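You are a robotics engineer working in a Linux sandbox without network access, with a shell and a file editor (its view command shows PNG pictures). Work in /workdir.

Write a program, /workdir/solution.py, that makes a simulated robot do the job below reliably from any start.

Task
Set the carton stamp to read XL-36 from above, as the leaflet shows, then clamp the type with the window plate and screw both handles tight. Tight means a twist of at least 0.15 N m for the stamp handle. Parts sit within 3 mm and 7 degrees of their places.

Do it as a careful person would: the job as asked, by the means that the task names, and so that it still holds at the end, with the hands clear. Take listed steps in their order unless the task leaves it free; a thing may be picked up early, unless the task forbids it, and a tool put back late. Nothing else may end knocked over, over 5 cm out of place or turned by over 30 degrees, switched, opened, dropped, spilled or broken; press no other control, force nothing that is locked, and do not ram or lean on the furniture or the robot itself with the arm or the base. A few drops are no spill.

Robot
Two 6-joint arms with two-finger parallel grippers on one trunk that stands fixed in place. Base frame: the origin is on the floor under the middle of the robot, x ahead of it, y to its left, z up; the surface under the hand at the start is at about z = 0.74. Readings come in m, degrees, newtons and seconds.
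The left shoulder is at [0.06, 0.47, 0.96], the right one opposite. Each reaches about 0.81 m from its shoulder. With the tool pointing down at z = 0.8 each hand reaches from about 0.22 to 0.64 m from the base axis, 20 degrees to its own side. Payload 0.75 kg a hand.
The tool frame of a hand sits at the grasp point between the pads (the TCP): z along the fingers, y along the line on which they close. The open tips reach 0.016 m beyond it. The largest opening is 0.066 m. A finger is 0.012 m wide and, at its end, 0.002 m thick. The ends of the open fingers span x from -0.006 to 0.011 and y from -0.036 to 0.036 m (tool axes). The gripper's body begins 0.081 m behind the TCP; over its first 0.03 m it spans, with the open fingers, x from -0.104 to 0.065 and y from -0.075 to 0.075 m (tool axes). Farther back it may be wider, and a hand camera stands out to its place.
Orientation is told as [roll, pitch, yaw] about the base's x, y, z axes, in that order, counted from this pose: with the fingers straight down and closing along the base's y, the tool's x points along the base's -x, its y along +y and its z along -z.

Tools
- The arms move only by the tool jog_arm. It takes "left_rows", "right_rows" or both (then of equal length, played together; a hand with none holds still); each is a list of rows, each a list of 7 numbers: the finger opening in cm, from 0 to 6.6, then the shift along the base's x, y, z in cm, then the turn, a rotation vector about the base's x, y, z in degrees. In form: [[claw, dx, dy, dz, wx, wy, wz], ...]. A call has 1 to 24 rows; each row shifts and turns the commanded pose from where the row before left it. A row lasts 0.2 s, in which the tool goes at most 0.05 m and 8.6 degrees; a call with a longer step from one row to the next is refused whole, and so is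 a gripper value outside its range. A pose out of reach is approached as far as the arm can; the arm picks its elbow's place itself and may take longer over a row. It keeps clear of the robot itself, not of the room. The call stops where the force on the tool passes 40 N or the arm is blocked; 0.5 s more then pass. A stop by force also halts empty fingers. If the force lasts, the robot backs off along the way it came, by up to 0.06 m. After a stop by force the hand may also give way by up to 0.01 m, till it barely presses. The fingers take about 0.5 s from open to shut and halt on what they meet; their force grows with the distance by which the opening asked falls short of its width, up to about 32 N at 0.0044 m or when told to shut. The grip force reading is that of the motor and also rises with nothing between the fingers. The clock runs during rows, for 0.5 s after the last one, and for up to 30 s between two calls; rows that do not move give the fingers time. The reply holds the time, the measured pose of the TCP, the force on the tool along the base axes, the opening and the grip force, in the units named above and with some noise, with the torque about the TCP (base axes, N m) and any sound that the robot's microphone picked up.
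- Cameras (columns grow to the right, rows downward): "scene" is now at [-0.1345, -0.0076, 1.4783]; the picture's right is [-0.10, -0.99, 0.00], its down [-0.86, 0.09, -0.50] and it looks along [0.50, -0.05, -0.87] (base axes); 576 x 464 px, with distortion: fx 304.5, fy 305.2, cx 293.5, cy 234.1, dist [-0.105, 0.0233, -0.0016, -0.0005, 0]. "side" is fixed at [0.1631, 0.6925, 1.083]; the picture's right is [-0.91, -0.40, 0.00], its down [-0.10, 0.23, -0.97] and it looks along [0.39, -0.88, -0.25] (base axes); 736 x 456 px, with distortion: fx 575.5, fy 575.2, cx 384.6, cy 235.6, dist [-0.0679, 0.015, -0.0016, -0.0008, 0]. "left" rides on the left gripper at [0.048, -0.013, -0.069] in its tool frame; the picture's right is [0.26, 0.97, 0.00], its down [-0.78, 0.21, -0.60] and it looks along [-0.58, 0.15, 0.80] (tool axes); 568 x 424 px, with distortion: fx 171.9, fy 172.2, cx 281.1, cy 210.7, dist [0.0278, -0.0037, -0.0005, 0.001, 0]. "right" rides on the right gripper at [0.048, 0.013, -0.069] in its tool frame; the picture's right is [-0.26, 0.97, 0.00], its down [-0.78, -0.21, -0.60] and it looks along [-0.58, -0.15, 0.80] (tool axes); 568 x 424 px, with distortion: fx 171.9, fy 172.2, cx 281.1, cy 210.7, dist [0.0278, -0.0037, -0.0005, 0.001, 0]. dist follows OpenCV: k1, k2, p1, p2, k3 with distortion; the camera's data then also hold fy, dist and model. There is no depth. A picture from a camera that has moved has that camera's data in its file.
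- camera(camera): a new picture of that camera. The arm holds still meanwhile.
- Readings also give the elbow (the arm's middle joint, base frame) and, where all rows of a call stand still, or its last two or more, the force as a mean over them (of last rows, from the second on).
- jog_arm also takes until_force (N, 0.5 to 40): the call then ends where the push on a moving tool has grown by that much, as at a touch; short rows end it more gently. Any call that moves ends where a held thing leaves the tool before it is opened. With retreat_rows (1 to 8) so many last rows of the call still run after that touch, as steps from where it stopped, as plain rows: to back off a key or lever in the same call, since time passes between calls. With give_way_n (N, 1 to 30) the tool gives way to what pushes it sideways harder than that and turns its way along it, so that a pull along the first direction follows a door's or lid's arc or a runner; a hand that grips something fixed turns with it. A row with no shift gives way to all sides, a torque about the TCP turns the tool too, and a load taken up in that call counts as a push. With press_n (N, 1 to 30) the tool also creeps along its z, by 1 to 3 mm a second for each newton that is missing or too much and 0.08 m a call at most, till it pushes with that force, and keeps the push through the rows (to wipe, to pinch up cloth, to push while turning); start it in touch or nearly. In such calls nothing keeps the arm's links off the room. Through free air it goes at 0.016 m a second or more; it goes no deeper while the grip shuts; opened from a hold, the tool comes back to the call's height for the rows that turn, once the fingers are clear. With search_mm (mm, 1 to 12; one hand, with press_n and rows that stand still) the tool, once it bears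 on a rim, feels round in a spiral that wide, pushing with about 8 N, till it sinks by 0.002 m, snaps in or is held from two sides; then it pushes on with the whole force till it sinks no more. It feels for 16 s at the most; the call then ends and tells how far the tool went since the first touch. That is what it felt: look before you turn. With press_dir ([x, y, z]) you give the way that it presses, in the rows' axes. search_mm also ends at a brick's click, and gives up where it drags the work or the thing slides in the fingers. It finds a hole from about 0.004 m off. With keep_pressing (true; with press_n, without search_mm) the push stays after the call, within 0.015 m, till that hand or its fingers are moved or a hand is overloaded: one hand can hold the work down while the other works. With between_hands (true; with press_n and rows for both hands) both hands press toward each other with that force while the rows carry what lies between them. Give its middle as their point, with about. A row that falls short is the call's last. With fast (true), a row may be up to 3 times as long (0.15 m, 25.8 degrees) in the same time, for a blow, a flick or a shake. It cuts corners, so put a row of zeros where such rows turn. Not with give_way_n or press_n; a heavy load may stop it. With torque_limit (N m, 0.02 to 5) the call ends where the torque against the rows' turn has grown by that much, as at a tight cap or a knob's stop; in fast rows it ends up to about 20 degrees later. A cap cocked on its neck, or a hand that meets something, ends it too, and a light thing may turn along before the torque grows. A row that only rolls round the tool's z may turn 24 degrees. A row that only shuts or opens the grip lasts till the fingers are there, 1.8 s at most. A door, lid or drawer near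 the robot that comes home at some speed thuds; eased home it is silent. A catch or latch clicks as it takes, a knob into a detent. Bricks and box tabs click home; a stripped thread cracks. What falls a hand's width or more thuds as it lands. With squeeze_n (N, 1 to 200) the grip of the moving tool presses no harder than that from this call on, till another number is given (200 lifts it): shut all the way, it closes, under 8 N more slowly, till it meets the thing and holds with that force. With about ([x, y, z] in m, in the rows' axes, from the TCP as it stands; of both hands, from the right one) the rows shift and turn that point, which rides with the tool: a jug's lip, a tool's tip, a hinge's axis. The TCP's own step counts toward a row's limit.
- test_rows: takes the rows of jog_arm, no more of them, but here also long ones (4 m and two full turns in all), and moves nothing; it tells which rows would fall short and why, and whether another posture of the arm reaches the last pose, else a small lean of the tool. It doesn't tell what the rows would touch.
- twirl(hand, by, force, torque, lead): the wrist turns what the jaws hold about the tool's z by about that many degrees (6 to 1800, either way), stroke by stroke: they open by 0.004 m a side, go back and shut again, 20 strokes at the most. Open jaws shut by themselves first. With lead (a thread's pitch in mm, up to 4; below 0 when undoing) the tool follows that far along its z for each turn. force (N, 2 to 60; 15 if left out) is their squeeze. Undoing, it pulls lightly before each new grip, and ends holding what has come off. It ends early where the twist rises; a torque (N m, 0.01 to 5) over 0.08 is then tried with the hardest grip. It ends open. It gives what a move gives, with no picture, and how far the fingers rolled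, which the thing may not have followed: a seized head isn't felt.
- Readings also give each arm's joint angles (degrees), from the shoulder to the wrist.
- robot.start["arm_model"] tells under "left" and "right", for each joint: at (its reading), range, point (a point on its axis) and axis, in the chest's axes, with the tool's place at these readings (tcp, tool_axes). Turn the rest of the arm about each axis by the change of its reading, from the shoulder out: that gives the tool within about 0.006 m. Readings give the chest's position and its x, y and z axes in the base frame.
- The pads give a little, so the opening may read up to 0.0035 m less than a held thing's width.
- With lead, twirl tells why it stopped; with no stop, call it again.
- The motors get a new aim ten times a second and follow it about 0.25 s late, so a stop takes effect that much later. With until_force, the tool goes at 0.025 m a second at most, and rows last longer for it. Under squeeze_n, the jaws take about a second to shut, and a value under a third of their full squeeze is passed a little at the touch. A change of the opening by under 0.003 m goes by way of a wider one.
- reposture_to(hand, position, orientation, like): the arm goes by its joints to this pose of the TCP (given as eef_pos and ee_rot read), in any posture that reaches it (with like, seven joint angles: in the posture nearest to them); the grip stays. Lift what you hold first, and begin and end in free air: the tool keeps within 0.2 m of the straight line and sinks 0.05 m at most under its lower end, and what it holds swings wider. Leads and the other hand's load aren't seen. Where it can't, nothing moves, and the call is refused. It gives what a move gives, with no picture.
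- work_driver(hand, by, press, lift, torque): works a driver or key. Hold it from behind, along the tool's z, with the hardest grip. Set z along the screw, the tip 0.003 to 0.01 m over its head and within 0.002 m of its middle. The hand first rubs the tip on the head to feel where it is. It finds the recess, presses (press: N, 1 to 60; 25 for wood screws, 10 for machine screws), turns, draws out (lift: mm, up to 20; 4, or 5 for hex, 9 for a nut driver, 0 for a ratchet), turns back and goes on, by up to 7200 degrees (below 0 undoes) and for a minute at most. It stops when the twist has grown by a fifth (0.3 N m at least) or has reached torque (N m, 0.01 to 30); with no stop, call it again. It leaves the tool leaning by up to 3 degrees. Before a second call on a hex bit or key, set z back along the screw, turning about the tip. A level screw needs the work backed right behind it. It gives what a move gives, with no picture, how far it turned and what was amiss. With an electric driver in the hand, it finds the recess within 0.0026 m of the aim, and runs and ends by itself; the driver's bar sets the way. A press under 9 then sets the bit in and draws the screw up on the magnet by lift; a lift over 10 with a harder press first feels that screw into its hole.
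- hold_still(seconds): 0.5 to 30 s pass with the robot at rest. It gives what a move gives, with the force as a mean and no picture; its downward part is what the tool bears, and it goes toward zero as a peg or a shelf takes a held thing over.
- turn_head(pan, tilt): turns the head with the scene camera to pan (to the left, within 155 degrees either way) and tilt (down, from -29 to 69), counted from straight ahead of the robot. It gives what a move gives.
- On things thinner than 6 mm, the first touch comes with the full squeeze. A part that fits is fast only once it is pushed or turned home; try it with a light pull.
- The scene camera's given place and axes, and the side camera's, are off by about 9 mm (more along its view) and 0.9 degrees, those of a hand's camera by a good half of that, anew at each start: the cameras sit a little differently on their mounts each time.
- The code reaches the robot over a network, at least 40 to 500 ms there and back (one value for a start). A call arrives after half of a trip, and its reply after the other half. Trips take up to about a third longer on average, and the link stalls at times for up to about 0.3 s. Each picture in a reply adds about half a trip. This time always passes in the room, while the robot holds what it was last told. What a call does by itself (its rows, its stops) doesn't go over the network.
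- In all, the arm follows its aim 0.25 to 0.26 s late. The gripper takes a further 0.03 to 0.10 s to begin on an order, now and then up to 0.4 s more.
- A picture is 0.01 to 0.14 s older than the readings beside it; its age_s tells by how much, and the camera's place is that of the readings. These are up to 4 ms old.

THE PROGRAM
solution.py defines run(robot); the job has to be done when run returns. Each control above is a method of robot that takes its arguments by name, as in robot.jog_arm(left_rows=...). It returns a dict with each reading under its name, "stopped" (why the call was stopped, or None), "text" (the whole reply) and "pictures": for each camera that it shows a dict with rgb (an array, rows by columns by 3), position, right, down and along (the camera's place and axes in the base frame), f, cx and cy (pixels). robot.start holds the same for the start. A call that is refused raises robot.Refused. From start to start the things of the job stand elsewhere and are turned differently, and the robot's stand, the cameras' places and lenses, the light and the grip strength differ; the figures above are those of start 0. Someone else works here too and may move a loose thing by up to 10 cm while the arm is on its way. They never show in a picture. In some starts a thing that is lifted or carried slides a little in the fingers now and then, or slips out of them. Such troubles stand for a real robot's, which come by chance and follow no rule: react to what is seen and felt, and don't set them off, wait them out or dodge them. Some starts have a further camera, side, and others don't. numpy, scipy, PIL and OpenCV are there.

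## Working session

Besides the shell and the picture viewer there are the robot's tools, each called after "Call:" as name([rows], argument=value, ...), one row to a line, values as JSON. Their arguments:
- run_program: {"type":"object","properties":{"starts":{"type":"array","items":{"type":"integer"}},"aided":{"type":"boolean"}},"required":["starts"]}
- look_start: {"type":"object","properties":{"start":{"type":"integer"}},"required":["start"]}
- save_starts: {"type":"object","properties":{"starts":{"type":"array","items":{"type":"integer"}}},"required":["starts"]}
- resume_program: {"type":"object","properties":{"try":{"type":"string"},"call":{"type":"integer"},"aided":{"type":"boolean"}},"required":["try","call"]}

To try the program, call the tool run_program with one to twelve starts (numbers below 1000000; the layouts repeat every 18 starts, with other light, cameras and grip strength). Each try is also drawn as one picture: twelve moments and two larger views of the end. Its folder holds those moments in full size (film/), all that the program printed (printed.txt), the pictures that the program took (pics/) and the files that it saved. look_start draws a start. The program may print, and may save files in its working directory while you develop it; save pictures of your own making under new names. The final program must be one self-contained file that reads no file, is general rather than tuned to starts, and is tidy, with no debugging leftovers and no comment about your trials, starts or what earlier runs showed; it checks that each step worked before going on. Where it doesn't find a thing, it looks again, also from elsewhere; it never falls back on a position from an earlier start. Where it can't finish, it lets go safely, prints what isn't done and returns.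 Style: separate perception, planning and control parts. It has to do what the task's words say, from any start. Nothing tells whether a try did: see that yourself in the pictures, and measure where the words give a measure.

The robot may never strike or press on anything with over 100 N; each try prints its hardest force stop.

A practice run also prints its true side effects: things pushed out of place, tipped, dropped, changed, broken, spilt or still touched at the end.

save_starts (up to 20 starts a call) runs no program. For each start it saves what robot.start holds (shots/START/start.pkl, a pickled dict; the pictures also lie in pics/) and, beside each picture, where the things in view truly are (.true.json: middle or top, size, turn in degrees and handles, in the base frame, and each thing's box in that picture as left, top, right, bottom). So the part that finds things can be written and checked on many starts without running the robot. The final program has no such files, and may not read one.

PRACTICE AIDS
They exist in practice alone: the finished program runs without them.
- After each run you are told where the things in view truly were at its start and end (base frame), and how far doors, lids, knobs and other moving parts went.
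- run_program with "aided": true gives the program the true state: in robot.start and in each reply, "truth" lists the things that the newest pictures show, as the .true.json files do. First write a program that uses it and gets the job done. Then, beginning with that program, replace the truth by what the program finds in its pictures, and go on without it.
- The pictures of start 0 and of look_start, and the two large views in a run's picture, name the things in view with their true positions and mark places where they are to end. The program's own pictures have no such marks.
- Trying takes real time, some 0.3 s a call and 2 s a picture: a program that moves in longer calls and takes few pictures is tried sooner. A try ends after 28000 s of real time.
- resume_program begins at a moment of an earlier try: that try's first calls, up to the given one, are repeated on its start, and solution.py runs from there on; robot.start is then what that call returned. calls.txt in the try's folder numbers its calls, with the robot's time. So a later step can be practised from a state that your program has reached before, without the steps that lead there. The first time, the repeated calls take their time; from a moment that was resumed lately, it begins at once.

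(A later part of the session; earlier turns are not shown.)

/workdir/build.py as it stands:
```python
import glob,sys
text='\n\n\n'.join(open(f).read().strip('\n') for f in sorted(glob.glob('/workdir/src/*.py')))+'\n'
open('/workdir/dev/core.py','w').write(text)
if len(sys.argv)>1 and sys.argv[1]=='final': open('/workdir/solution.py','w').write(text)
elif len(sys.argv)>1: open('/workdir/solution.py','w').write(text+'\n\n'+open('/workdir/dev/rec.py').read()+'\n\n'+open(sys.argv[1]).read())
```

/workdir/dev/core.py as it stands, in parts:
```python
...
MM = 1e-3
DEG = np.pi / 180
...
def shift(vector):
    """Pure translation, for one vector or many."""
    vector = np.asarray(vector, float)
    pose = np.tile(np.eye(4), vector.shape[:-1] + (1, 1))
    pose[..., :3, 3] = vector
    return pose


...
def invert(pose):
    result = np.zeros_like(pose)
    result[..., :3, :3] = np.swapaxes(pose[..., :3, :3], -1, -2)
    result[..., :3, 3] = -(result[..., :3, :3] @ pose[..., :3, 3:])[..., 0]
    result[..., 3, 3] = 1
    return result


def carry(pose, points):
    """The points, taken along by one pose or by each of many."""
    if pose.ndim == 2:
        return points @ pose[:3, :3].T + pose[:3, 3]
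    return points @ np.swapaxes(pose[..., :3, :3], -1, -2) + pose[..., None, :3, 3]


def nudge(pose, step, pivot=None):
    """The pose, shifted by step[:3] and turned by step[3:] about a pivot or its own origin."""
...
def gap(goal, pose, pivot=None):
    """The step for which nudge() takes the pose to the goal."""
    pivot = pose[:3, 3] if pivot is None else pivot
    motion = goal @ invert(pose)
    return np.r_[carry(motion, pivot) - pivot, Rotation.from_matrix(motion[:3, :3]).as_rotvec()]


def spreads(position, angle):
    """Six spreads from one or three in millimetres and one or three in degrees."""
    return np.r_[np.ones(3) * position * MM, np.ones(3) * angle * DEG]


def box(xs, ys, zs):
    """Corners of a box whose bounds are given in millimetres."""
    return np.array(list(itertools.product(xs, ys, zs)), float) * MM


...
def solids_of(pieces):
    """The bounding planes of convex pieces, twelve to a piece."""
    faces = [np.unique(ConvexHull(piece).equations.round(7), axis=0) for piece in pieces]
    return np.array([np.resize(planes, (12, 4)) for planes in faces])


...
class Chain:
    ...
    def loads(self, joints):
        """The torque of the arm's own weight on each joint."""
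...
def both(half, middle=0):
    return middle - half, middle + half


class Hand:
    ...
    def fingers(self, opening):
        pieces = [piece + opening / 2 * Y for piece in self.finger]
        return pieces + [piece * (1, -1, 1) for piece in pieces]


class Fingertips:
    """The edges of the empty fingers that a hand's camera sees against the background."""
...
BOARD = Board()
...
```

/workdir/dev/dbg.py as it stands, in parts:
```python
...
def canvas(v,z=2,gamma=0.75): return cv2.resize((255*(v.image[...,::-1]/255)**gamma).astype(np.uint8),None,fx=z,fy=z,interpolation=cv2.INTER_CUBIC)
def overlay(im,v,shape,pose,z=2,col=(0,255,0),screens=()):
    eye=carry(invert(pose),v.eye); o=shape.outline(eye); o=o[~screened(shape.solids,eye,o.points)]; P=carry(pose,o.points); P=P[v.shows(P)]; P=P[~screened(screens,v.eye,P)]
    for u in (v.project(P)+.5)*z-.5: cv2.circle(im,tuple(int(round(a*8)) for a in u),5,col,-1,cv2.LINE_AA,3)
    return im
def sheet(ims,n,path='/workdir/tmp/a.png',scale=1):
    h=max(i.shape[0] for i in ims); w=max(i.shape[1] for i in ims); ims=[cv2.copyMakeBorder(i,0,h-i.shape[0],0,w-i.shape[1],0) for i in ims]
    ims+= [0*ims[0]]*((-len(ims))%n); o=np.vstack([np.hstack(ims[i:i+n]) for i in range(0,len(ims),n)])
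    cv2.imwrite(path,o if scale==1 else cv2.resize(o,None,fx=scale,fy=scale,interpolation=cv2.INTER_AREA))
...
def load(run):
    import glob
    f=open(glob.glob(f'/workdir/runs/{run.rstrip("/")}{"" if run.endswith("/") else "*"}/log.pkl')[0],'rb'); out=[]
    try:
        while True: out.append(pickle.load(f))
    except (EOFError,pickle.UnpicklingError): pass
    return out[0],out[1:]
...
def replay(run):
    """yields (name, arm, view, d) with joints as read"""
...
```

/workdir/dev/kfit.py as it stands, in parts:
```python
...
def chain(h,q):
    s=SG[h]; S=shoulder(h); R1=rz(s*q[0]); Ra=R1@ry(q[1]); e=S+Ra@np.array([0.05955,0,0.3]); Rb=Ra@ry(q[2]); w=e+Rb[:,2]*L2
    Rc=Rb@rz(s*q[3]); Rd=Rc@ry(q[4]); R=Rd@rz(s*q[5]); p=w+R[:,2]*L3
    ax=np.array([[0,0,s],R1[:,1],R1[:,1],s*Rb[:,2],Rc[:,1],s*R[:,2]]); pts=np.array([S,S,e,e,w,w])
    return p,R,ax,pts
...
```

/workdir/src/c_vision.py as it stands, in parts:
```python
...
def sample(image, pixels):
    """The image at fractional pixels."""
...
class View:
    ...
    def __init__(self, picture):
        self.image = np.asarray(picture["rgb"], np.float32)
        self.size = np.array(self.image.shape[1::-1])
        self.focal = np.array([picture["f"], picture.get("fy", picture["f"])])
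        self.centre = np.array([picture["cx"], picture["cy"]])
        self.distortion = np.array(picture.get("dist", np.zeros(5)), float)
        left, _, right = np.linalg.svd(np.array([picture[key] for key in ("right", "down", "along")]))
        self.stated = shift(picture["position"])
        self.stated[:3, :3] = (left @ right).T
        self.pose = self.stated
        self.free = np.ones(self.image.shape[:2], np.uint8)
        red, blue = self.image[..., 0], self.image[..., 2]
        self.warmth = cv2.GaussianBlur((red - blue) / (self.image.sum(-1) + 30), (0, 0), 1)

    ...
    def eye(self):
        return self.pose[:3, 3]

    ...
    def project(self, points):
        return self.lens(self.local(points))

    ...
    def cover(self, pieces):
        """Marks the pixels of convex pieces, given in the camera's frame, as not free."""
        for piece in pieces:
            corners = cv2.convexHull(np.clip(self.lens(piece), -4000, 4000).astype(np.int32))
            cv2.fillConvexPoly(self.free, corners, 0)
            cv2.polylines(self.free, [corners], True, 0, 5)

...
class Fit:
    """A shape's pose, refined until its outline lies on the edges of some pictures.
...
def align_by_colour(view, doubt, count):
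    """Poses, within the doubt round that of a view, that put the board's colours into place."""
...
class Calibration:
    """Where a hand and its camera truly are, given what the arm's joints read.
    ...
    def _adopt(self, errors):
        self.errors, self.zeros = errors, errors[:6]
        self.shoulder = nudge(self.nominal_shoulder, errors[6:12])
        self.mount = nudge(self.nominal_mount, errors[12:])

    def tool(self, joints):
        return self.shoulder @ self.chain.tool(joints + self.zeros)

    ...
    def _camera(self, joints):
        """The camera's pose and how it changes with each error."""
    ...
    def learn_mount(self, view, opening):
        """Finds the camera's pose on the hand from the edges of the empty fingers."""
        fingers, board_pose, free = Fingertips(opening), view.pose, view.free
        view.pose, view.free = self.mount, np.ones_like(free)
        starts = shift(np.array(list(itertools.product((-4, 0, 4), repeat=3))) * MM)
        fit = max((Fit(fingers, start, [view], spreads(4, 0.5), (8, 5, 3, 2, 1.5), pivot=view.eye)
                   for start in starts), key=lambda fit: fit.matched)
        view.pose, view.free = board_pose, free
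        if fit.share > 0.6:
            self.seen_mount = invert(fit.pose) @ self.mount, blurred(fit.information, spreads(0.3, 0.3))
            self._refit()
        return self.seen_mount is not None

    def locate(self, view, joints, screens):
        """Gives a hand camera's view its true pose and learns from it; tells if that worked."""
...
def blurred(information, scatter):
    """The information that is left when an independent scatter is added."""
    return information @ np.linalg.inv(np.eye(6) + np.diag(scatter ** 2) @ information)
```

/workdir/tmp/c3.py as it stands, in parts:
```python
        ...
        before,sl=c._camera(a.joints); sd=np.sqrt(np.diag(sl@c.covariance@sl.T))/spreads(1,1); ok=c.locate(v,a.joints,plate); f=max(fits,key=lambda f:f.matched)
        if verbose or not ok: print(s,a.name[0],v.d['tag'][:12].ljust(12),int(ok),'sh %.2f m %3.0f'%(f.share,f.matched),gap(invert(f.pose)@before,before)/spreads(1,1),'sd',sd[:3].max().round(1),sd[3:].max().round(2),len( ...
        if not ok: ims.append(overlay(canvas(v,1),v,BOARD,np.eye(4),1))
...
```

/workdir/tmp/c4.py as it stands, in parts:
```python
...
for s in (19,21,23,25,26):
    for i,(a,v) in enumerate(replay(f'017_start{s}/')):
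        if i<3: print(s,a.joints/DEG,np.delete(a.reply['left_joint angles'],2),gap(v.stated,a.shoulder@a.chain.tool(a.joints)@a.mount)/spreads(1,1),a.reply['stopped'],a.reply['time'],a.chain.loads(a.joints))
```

```bash
cd /workdir && cat > tmp/c5.py <<'E'
import sys; sys.path.insert(0,'dev')
from dbg import *
plate=solids_of([box(both(21,120),both(85,-70),(10,15))])
for run in sys.argv[1:]:
    A={}
    for a,v in replay(run):
        c=a.calibration; A[a.name]=a
        if c.seen_mount is None: c.learn_mount(v,a.opening)
        v.cover([carry(invert(c.mount),p) for p in a.hand.fingers(a.opening)]); c.locate(v,a.joints,plate)
    for a in A.values():
        c=a.calibration; print(run,a.name,c.errors/np.r_[np.ones(6)*DEG,spreads(1,1),spreads(1,1)])
        for j,seen,w in c.sightings:
            m=gap(seen,c._camera(j)[0]); print(np.round(j/DEG),'load',a.chain.loads(j)[3:],'res',m/spreads(1,1),'chi %.0f'%(m@w@m))
E
python tmp/c5.py 016 017_start18/
```

```text
016 right [ -0.09   0.55  -0.31   1.1   -1.51   5.15 -12.59  -2.53  -0.04   0.3   -0.4   -0.21  -0.55  -1.8    0.16  -0.59  -0.09   0.33]
[ 36.  43.  51.  12.  74. 104.] load [-0.01  0.11  0.02] res [-0.   -0.19  0.05  0.03  0.02 -0.03] chi 1
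[31. 36. 77.  4. 70. 84.] load [ 0.09 -0.01 -0.  ] res [-0.09  0.24 -0.09 -0.05  0.02 -0.19] chi 9
[ 44.  57.  42.   4.  67. 127.] load [0.06 0.09 0.02] res [-0.44 -0.03  0.05  0.07  0.02 -0.06] chi 8
[ 46.  50.  54.   3.  76. 119.] load [ 0.08 -0.06 -0.  ] res [-0.57  0.    0.3  -0.01 -0.06  0.  ] chi 5
[ 36.  26. 111. -63.  19.  76.] load [ 0.17  0.07 -0.01] res [-0.16 -0.03 -0.24  0.02 -0.07 -0.06] chi 3
[ 36.  31. 111. -78.  18.  93.] load [ 0.15 -0.09 -0.01] res [-0.1   0.34  0.08 -0.15 -0.01 -0.16] chi 12
[ 36.  22. 110. -50.  22.  62.] load [ 0.18  0.19 -0.01] res [-0.09 -0.08 -0.24  0.06 -0.11 -0.02] chi 4
[ 30.  44.  71.  42.  51. -86.] load [-0.42  0.06 -0.  ] res [-0.06  0.    0.06  0.03 -0.02 -0.03] chi 1
[ 30.  45.  71.  42.  50. -86.] load [-0.41  0.07 -0.01] res [-0.5  -0.27 -0.12  0.01 -0.02 -0.04] chi 6
[ 49.  45.  72. -43.  49.  73.] load [ 0.39  0.09 -0.01] res [-0.17  0.14  0.05  0.04 -0.03 -0.08] chi 5
[ 49.  45.  72. -43.  49.  73.] load [ 0.39  0.1  -0.01] res [-0.02  0.38 -0.11 -0.    0.01  0.01] chi 3
[ 49.  44.  72. -43.  49.  74.] load [ 0.39  0.09 -0.01] res [ 0.6   0.03 -0.34 -0.03  0.01  0.1 ] chi 14
[ 49.  44.  72. -43.  49.  74.] load [ 0.39  0.09 -0.01] res [ 0.6   0.03  0.09 -0.02 -0.    0.16] chi 15
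[ 49.  44.  72. -44.  49.  74.] load [ 0.39  0.09 -0.01] res [ 0.43 -0.41 -0.   -0.03 -0.04  0.23] chi 18
[ 49.  45.  72. -44.  49.  74.] load [ 0.39  0.09 -0.01] res [-0.02 -0.24 -0.21  0.   -0.04  0.16] chi 8
[ 30.  41.  69.  38.  55. -79.] load [-0.42  0.13 -0.01] res [ 0.62 -0.47  0.07  0.01  0.04  0.19] chi 12
017_start18/ left [ 0.04  0.69  0.28 -2.75  2.5  -0.17 -8.95  0.14 -2.11 -0.4  -0.75 -0.09  3.67 -1.24  2.57  0.13  0.13 -0.22]
[ 40.  44.  44.   3.  88. 110.] load [ 0.09 -0.    0.01] res [-0.09 -0.61  0.11  0.06  0.02  0.04] chi 2
[ 59.  22. 109. -56.  39.  73.] load [ 0.31 -0.03 -0.04] res [ 0.11  0.16 -0.15 -0.02 -0.05 -0.06] chi 1
[ 40.  42.  65.  10.  54. 128.] load [0.01 0.14 0.02] res [ 0.07  0.2  -0.08 -0.02 -0.03 -0.03] chi 1
[ 45.  42.  71.  -2.  63. 128.] load [ 0.12 -0.03  0.01] res [ 0.    0.04 -0.08  0.05  0.06  0.03] chi 2
[ 32.  56.  41.   5.  64. 142.] load [0.02 0.13 0.02] res [-0.11  0.34  0.09 -0.06 -0.02  0.1 ] chi 4
[19. 30. 88.  5. 55. 99.] load [0.08 0.07 0.02] res [-0.15 -0.15 -0.54  0.   -0.05 -0.04] chi 1
017_start18/ right [ -0.14  -0.82   0.95   1.65  -1.43   4.04 -13.22  11.41   5.08  -0.08  -0.22  -0.33   5.79  -0.41  -1.8   -0.16   0.35   0.77]
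[ 38.  38.  54.   3.  84. 107.] load [0.09 0.01 0.01] res [-0.36 -0.46  0.3  -0.25 -0.05 -0.12] chi 43
[ 58.  17. 119. -67.  37.  73.] load [ 0.28 -0.12 -0.06] res [ 0.41  0.49  0.09 -0.1   0.33 -0.15] chi 23
[ 43.  47.  54.  -4.  73. 148.] load [ 0.12 -0.05  0.02] res [-0.33  0.1   0.37  0.08 -0.08 -0.03] chi 8
[ 41.  43.  71.  -1.  70. 135.] load [ 0.1  -0.14 -0.01] res [ 1.05  1.18 -0.44 -0.12 -0.14  0.11] chi 65
[ 31.  54.  47.  -1.  61. 136.] load [0.11 0.12 0.03] res [-0.98 -0.76 -0.25  0.07  0.16 -0.03] chi 47
[ 20.  35.  85.  -7.  63. 108.] load [ 0.18 -0.08 -0.  ] res [-0.59  0.77  0.07 -0.09 -0.03  0.04] chi 9
[25. 32. 89.  2. 56. 98.] load [0.1  0.02 0.01] res [ 1.93 -0.34  0.52 -0.13  0.14  0.02] chi 51
```

```bash
cd /workdir && cat > tmp/c6.py <<'E'
# independent, heavy multi-start fits of every picture; then extended kinematic models
import sys; sys.path.insert(0,'dev')
from dbg import *
plate=solids_of([box(both(21,120),both(85,-70),(10,15))]); out={}
rng=np.random.default_rng(0)
for run in sys.argv[1:]:
    L=[]
    for a,v in replay(run):
        c=a.calibration
        if c.seen_mount is None: c.learn_mount(v,a.opening)
        v.cover([carry(invert(c.mount),p) for p in a.hand.fingers(a.opening)]); c.locate(v,a.joints,plate); L.append((a,a.joints,v))
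    for a,j,v in L:
        cam=v.pose; doubt=np.diag(spreads(12,3)**2)
        F=lambda g:Fit(BOARD,cam@invert(g),[v],doubt,(6,4,3,3,2,1.5),plate,v.eye,np.eye(4))
        best=max([F(g) for g in [cam]+align_by_colour(v,doubt/2,8)],key=lambda f:f.matched)
        for it in range(2):
            g0=invert(best.pose)@cam; C=np.linalg.inv(best.information+np.linalg.inv(doubt)); R=np.linalg.cholesky(C)
            best=max([best]+[F(nudge(g0,R@rng.normal(size=6)*k)) for k in (10,10,10,20,20,20,30,30)],key=lambda f:f.matched)
        seen=invert(best.pose)@cam; print(run,a.name[0],'sh %.2f m %3.0f'%(best.share,best.matched),gap(seen,cam)/spreads(1,1))
        if best.share>.7 and best.matched>60: out.setdefault((run,a.name),[a.calibration,[]])[1].append((j,seen,blurred(best.information,spreads(.15,.03))))
pickle.dump(out,open('tmp/sight.pkl','wb'))
E
python tmp/c6.py 017_start18/ 017_start19/ 017_start21/ 017_start23/ 017_start25/ 017_start26/ 016 > tmp/c6.txt; awk '{gsub(/[\[\]]/," "); m=0; for(i=7;i<=9;i++){x=$i<0?-$i:$i; if(x>m)m=x}; if(m>0.7||$4<0.7) print}' tmp/c6.txt
```

```text
Traceback (most recent call last):
  File "/workdir/tmp/c6.py", line 15, in <module>
    best=max([F(g) for g in [cam]+align_by_colour(v,doubt/2,8)],key=lambda f:f.matched)
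                                  ~~~~~~~~~~~~~~~^^^^^^^^^^^^^
  File "/workdir/dev/core.py", line 533, in align_by_colour
    steps = np.vstack([best, np.repeat(best, 300 // count, 0) + width * draws.normal(size=(300, 6))])
                             ~~~~~~~~~~~~~~~~~~~~~~~~~~~~~~~~~^~~~~~~~~~~~~~~~~~~~~~~~~~~~~~~~~~~~~
ValueError: operands could not be broadcast together with shapes (296,6) (300,6) 
```

```bash
cd /workdir && sed -i 's/doubt\/2,8)/doubt\/2,10)/' tmp/c6.py && python tmp/c6.py 017_start18/ 017_start19/ 017_start21/ 017_start23/ 017_start25/ 017_start26/ 016 > tmp/c6.txt; python - <<'E'
import re
for l in open('/workdir/tmp/c6.txt'):
    x=[float(a) for a in re.findall(r'-?\d+\.\d*',l.split('[')[1])]
    if max(map(abs,x[:3]))>.8 or float(l.split()[3])<.7: print(l.strip())
E
cat > tmp/c7.py <<'E'
import sys; sys.path.insert(0,'dev')
from dbg import *
from scipy.optimize import least_squares
out=pickle.load(open('tmp/sight.pkl','rb'))
for key,(c,S) in out.items():
    Lw=[np.linalg.cholesky((w+w.T)/2+1e-6*np.eye(6)).T for j,s,w in S]; loads=[c.chain.loads(j) for j,s,w in S]; res=[]
    for mode in ('none','flex','play'):
        def f(p):
            e=p[:18]*c.DOUBT; c._adopt(e); r=[p]
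            for (j,seen,w),L,g in zip(S,Lw,loads):
                extra=0 if mode=='none' else p[18:]*DEG*(np.array([0,.2,.2,2,2,2])*g if mode=='flex' else np.array([0,0,0,.5,.5,.5])*np.tanh(g/.03))
                r.append(L@gap(seen,c.tool(j+extra)@c.mount))
            r.append(np.linalg.cholesky((c.seen_mount[1]+c.seen_mount[1].T)/2).T@gap(c.seen_mount[0],c.mount))
            return np.concatenate(r)
        o=least_squares(f,np.zeros(24)); res.append('%s %4.0f %s'%(mode,2*o.cost,'' if mode=='none' else np.round(o.x[19:] if mode=='flex' else o.x[21:],1)))
        if mode=='none': z=o.x[:6]*c.DOUBT[:6]/DEG
    print(key[0][-8:],key[1][0],len(S),*res,z.round(1))
E
python tmp/c7.py
```

```text
017_start18/ l sh 0.55 m  84 [-4.87 -1.86  0.51  0.77 -0.85  0.49]
017_start18/ l sh 0.63 m  58 [-1.89  1.37 10.15 -0.1   0.53  0.04]
017_start18/ r sh 0.87 m 261 [-6.82 -2.15 -1.26  0.48 -0.64  0.32]
017_start18/ r sh 0.79 m  81 [20.34  0.83 26.47 -0.13 -1.64  0.04]
017_start19/ l sh 0.70 m 235 [-3.    5.64 -2.1  -0.02  1.16 -0.88]
017_start19/ l sh 0.93 m 195 [ 2.65 -4.34  1.09  0.48 -0.12 -0.16]
017_start19/ l sh 0.53 m  23 [23.07  0.12 10.59 -2.6   5.26 -0.28]
017_start19/ l sh 0.54 m  68 [-2.01 -2.87 43.24  0.08 -1.54 -0.04]
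017_start19/ r sh 0.80 m 232 [ 1.82  0.01  4.56  0.16  1.45 -0.12]
017_start19/ r sh 0.97 m 146 [-0.83 -1.11  0.41  0.33 -0.13  0.11]
017_start21/ l sh 0.85 m 284 [-9.41  3.81 -5.11  0.42  0.48 -0.64]
017_start21/ l sh 0.57 m  56 [26.71 10.71 35.18 -3.04  4.1  -1.22]
017_start21/ r sh 0.95 m 103 [ 0.44  1.18  0.31 -0.38  0.16 -0.07]
017_start21/ r sh 1.00 m  49 [ 1.29  0.76  3.68 -0.75  0.44  0.24]
017_start23/ r sh 0.96 m  70 [-1.   -0.65  0.24  0.19 -0.33 -0.09]
017_start25/ l sh 1.00 m  59 [ 2.1   1.06  3.84 -0.01 -1.73  0.46]
017_start26/ l sh 0.90 m 394 [12.13 -1.48  0.55  0.28  3.01  0.74]
017_start26/ l sh 0.84 m 262 [-0.02  4.49 -0.26 -0.09 -0.03 -0.02]
017_start26/ l sh 0.66 m 134 [-1.92 -0.34 -7.86  0.13 -0.27  0.18]
017_start26/ l sh 0.53 m 119 [ 6.48  3.39  0.64 -3.08  1.73  0.13]
017_start26/ r sh 0.98 m  83 [-0.35  1.56  0.82 -0.54 -0.11  0.  ]
016 r sh 0.65 m 197 [ 0.    0.01  0.01 -0.    0.   -0.  ]
016 r sh 0.65 m 193 [-0.   -0.01 -0.03  0.01 -0.   -0.  ]
start18/ l 5 none   20  flex   18 [ 0.  -0.1 -0.2 -0.1  0.3] play   14 [ 0.2 -0.1  0.3] [ 0.   0.8  0.2 -2.7  2.4 -0.2]
start18/ r 7 none 1272  flex 1119 [ 0.  -0.7  1.8  1.   1.7] play 1178 [ 0.3  0.4 -0.2] [ 0.1  0.7 -0.4  1.3 -1.6  5.6]
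start19/ l 4 none  168  flex   91 [-0.3 -2.4  1.   0.2  1.8] play  113 [ 1.2 -0.6  1.2] [ 0.7 -2.2  2.  -4.3 -0.5  4.6]
start19/ r 8 none  306  flex  253 [-0.5  0.   0.6  0.1  0.8] play  301 [-0.2 -0.   0.1] [ 0.2 -0.2 -0.  -2.5  0.4  0.7]
start21/ l 3 none  148  flex   73 [-0.1 -2.2  1.1 -1.2  1.5] play  107 [ 0.6 -1.2  0. ] [ 0.  -1.8  1.3  0.7 -1.1 -2.9]
start21/ r 9 none   49  flex   45 [ 0.1 -0.4 -0.1 -0.   0.1] play   48 [ 0.1 -0.   0. ] [-0.1  0.1  0.   0.8  0.7 -2.8]
start23/ l 6 none   40  flex   37 [-0.   0.   0.1  0.   0.9] play   36 [0.1 0.3 0.2] [-0.1  0.9 -0.6  2.  -1.2 -3.3]
start23/ r 8 none   54  flex   47 [ 0.1 -0.2  0.3 -0.  -0.2] play   48 [ 0.1 -0.  -0.2] [-0.2  0.3 -0.1  2.8  3.2  5.4]
start25/ l 4 none   18  flex   16 [-0.1 -0.2 -0.2  0.   0.2] play   15 [-0.   0.   0.2] [-0.1  0.3  0.1  0.5  2.6 -0.3]
start25/ r 9 none   44  flex   42 [-0.   0.  -0.2 -0.1  0.1] play   43 [-0. -0.  0.] [ 0.2  0.3 -0.  -2.3  1.4 -3.6]
start26/ l 4 none  266  flex  152 [ 0.6 -1.2  1.6  0.7  1.6] play  182 [ 0.8  0.  -0.3] [-0.2 -0.7  2.1  4.   0.5 -0.1]
start26/ r 8 none   36  flex   34 [-0.1  0.2 -0.1 -0.1 -0.6] play   35 [-0.  -0.  -0.1] [ 0.1  0.3  0.3 -0.4 -0.2  1.4]
016 r 14 none  189  flex  175 [ 0.1 -0.1 -0.1 -0.2  0.7] play  170 [ 0.1 -0.1  0.2] [-0.1  0.5 -0.3  1.1 -1.5  5.1]
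```

```bash
cd /workdir && cat > tmp/c8.py <<'E'
import sys; sys.path.insert(0,'dev')
from dbg import *
out=pickle.load(open('tmp/sight.pkl','rb')); plate=solids_of([box(both(21,120),both(85,-70),(10,15))])
run,nm=sys.argv[1:3]; c,S=out[(run,nm)]; ims=[]
for a,v in replay(run):
    for j,seen,w in S:
        if a.name==nm and np.allclose(j,a.joints):
            v.pose=seen; v.cover([carry(invert(c.mount),p) for p in a.hand.fingers(a.opening)]); im=overlay(canvas(v,2),v,BOARD,np.eye(4),2,screens=plate)
            if not ims: v.pose=c.seen_mount[0]; v.free[:]=1; overlay(im,v,Fingertips(a.opening),np.eye(4),2,(0,0,255)); print(v.focal,v.centre,v.distortion)
            ims.append(im[:560])
sheet(ims[:2],1)
E
python tmp/c8.py 017_start21/ left
```

```text
[171.9 172.2] [281.1 210.7] [ 0.03 -0.   -0.    0.    0.  ]
```

View /workdir/tmp/a.png

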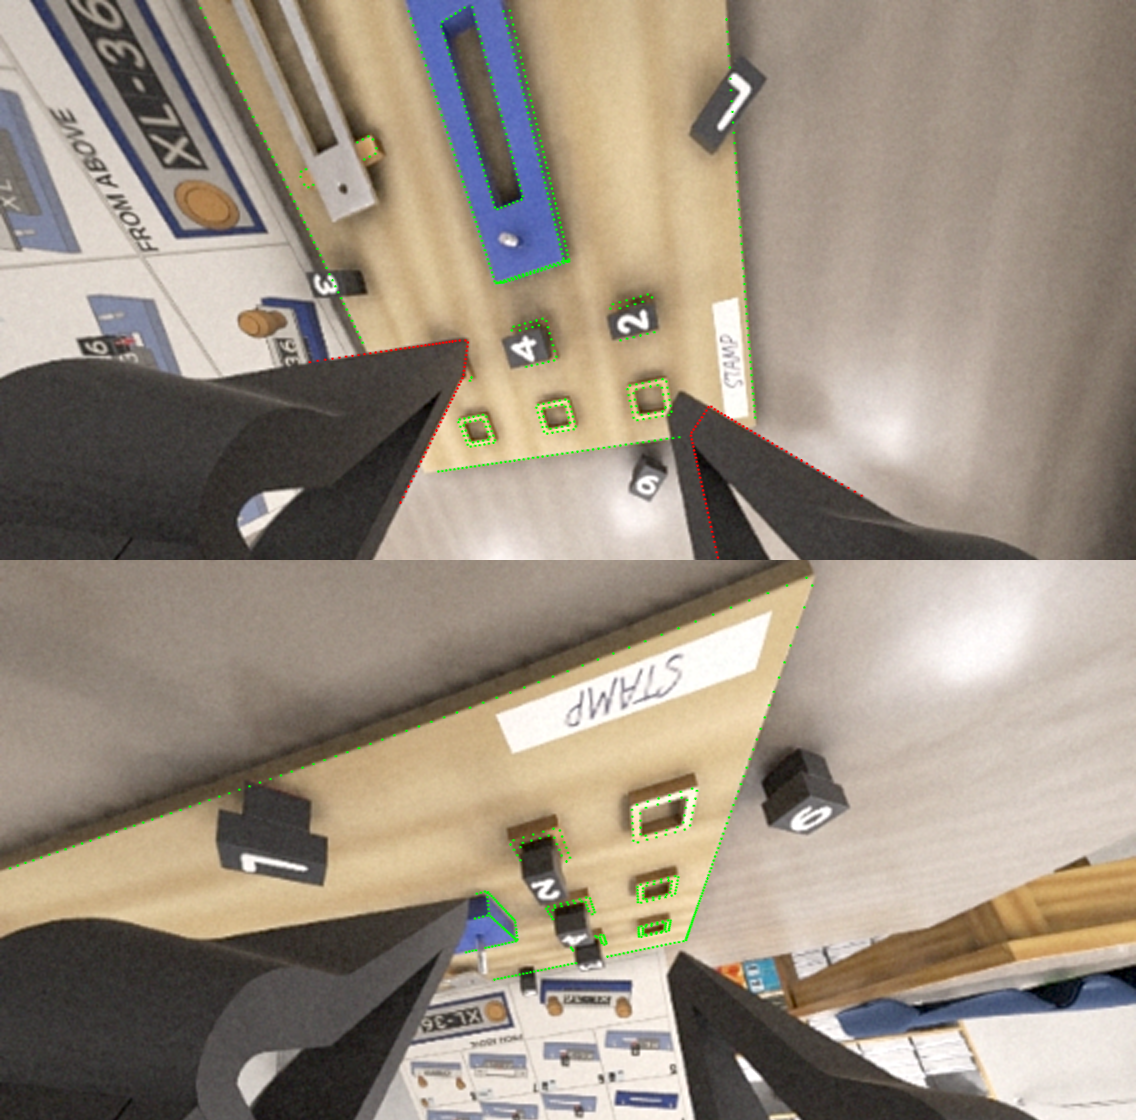

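```bash
cd /workdir && python - <<'E'
s=open('src/c_vision.py').read()
a=s.index("        starts = shift(np.array(list(itertools.product((-4, 0, 4)"); b=s.index("        view.pose, view.free = board_pose, free")
s=s[:a]+'''        edges, shifts = fingers.edges[::2], np.mgrid[-12:13, -12:13, -12:13].reshape(3, -1, 1).T[0] * MM
        outside, inside = (sample(view.grey, view.project(edges.points + side * edges.brighter + shifts[:, None]))
                           for side in both(-0.8 * MM))
        start = shifts[np.clip(np.log(outside / inside), -0.2, 0.7).sum(1).argmax()]
        fit = Fit(fingers, shift(start), [view], spreads(6, 0.5), (3, 2, 1.5), (), view.eye, np.eye(4))
'''+s[b:]
s=s.replace("if fit.share > 0.6:\n            self.seen_mount","if fit.share > 0.8:\n            self.seen_mount")
s=s.replace('''        red, blue = self.image[..., 0], self.image[..., 2]
''','''        self.grey = self.image.mean(-1) + 5
        red, blue = self.image[..., 0], self.image[..., 2]
''')
open('src/c_vision.py','w').write(s)
E
python build.py; cat > tmp/c9.py <<'E'
import sys; sys.path.insert(0,'dev')
from dbg import *
fits=[]; F=core.Fit
class Spy(F):
    def __init__(s,*a,**k): F.__init__(s,*a,**k); fits.append(s)
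core.Fit=Spy
for s in (18,19,21,23,25,26):
    R={}
    for a,v in replay(f'017_start{s}/'):
        c=Calibration(a.chain,a.calibration.shoulder,a.mount); ok=c.learn_mount(v,a.opening); R.setdefault(a.name,[]).append(np.r_[fits[-1].share,gap(invert(fits[-1].pose)@a.mount,a.mount)/spreads(1,1)])
    for n,r in R.items(): r=np.array(r); g=r[r[:,0]>.8]; print(s,n[0],'shares',r[:,0],'mean',g[:,1:].mean(0),'sd',g[:,1:].std(0))
E
python tmp/c9.py;  python tmp/c3.py q 18 19 21 23 25 26
```

```text
18 l shares [0.95 0.65 0.98 0.92 0.95 0.86 1.  ] mean [ 3.63 -0.69  3.69  0.12 -0.   -0.06] sd [0.8  1.68 2.69 0.04 0.03 0.54]
18 r shares [0.99 0.65 1.   1.   0.97 1.   0.96] mean [  9.46  -1.61 -10.22   0.05   0.08   0.17] sd [0.03 0.03 0.04 0.01 0.02 0.01]
19 l shares [0.96 0.89 1.   0.99 1.   0.99] mean [ 3.07  1.02 -3.49  0.27 -0.19  0.06] sd [0.9  1.45 2.97 0.1  0.02 0.42]
19 r shares [0.97 0.99 0.94 0.97 0.96 0.95 0.93 1.  ] mean [ 2.14  1.83  2.94 -0.5  -0.31 -0.06] sd [0.03 0.05 0.04 0.03 0.03 0.02]
21 l shares [0.98 0.91 0.99 1.  ] mean [ 6.9  -2.43 -6.3   0.16 -0.36  0.24] sd [0.87 1.64 2.97 0.1  0.03 0.5 ]
21 r shares [0.94 0.95 0.91 0.9  0.99 0.99 0.74 0.82 0.94 0.96] mean [-11.5   -3.92   6.2   -0.24  -0.65   0.5 ] sd [0.14 0.07 0.07 0.04 0.14 0.02]
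23 l shares [0.99 0.89 0.92 1.   0.99 0.88] mean [-1.54 -1.17 -1.02 -0.08 -0.59  0.22] sd [0.06 0.08 0.08 0.04 0.04 0.03]
23 r shares [0.9  0.85 1.   0.97 1.   0.97 0.98 0.97] mean [-1.3   1.75  8.43 -0.21 -0.04  0.12] sd [0.04 0.06 0.12 0.02 0.05 0.03]
25 l shares [0.98 0.67 0.95 1.   0.95] mean [ 2.83 -0.82  2.98 -0.24 -0.35  0.05] sd [0.02 0.05 0.02 0.03 0.02 0.01]
25 r shares [0.98 0.96 0.93 1.   0.96 0.99 0.91 1.   1.  ] mean [ 6.82 -1.44 -3.96 -0.09 -0.45  0.36] sd [0.08 0.09 0.11 0.03 0.05 0.04]
26 l shares [0.96 0.85 0.94 1.   0.94 0.94] mean [ 1.18 -1.19 -2.98 -0.   -0.57  0.09] sd [0.75 1.48 2.72 0.04 0.04 0.4 ]
26 r shares [0.87 0.94 0.99 0.9  0.97 0.9  0.74 1.  ] mean [-1.01 -2.48 -5.68  0.07 -0.55  0.02] sd [0.12 0.07 0.08 0.03 0.08 0.02]
18 l figure three 0 sh 0.53 m  79 [-1.53  0.63  0.43 -0.01  0.04 -0.03] sd 0.7 0.1 1 0.0s
18   res [[0.6, 0.1], [0.2, 0.1], [0.2, 0.0], [0.1, 0.1], [0.3, 0.1], [0.6, 0.0]] [ 0.04  0.7   0.27 -2.74  2.5  -0.17]
18   res [[0.4, 0.1], [0.4, 0.1], [0.2, 0.0], [0.4, 0.1], [0.4, 0.1], [0.5, 0.0], [0.2, 0.1]] [ 0.03  0.43 -0.42  1.16 -1.44  5.38]
19   res [[0.3, 0.0], [0.2, 0.0], [0.2, 0.0], [0.5, 0.1], [0.2, 0.0], [0.2, 0.0]] [ 0.4   0.   -0.28 -4.45 -0.58  4.66]
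19   res [[0.3, 0.1], [1.7, 0.5], [0.3, 0.1], [0.8, 0.2], [0.6, 0.1], [0.5, 0.1], [0.0, 0.0], [0.3, 0.1]] [ 0.26  0.31 -0.26 -2.61  0.43  0.76]
21   res [[0.6, 0.1], [0.2, 0.0], [0.1, 0.0], [0.0, 0.0]] [-0.06  0.52 -0.58  0.43 -0.2  -1.97]
21   res [[0.1, 0.0], [0.3, 0.1], [0.2, 0.1], [0.2, 0.0], [0.2, 0.0], [0.4, 0.1], [0.2, 0.0], [0.4, 0.0], [0.2, 0.1], [0.4, 0.0]] [-0.1   0.19 -0.01  0.82  0.7  -2.83]
23   res [[0.3, 0.0], [0.1, 0.1], [0.3, 0.0], [0.5, 0.1], [0.4, 0.1], [0.2, 0.0]] [-0.15  0.83 -0.62  2.05 -1.23 -3.37]
23   res [[0.3, 0.1], [0.3, 0.1], [0.3, 0.0], [0.4, 0.1], [1.1, 0.1], [0.4, 0.1], [0.3, 0.1], [0.1, 0.1]] [-0.25  0.28 -0.11  2.78  3.2   5.42]
25   res [[0.8, 0.1], [0.4, 0.1], [0.1, 0.0], [4.5, 2.1], [0.3, 0.1]] [ 0.05  0.78 -0.4   0.74  2.56  0.02]
25   res [[0.2, 0.0], [0.5, 0.1], [0.2, 0.0], [0.1, 0.1], [0.7, 0.1], [0.6, 0.1], [0.1, 0.1], [0.3, 0.1], [0.1, 0.0]] [ 0.19  0.27 -0.02 -2.32  1.42 -3.61]
26   res [[0.4, 0.1], [0.3, 0.1], [0.3, 0.0], [0.1, 0.0], [0.5, 0.1], [0.2, 0.1]] [-0.39  0.21  0.38  3.36  1.39  0.34]
26   res [[0.6, 0.1], [0.2, 0.0], [0.1, 0.0], [0.5, 0.1], [0.3, 0.1], [0.1, 0.1], [0.2, 0.1], [0.2, 0.1]] [ 0.13  0.31  0.27 -0.34 -0.16  1.37]
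```

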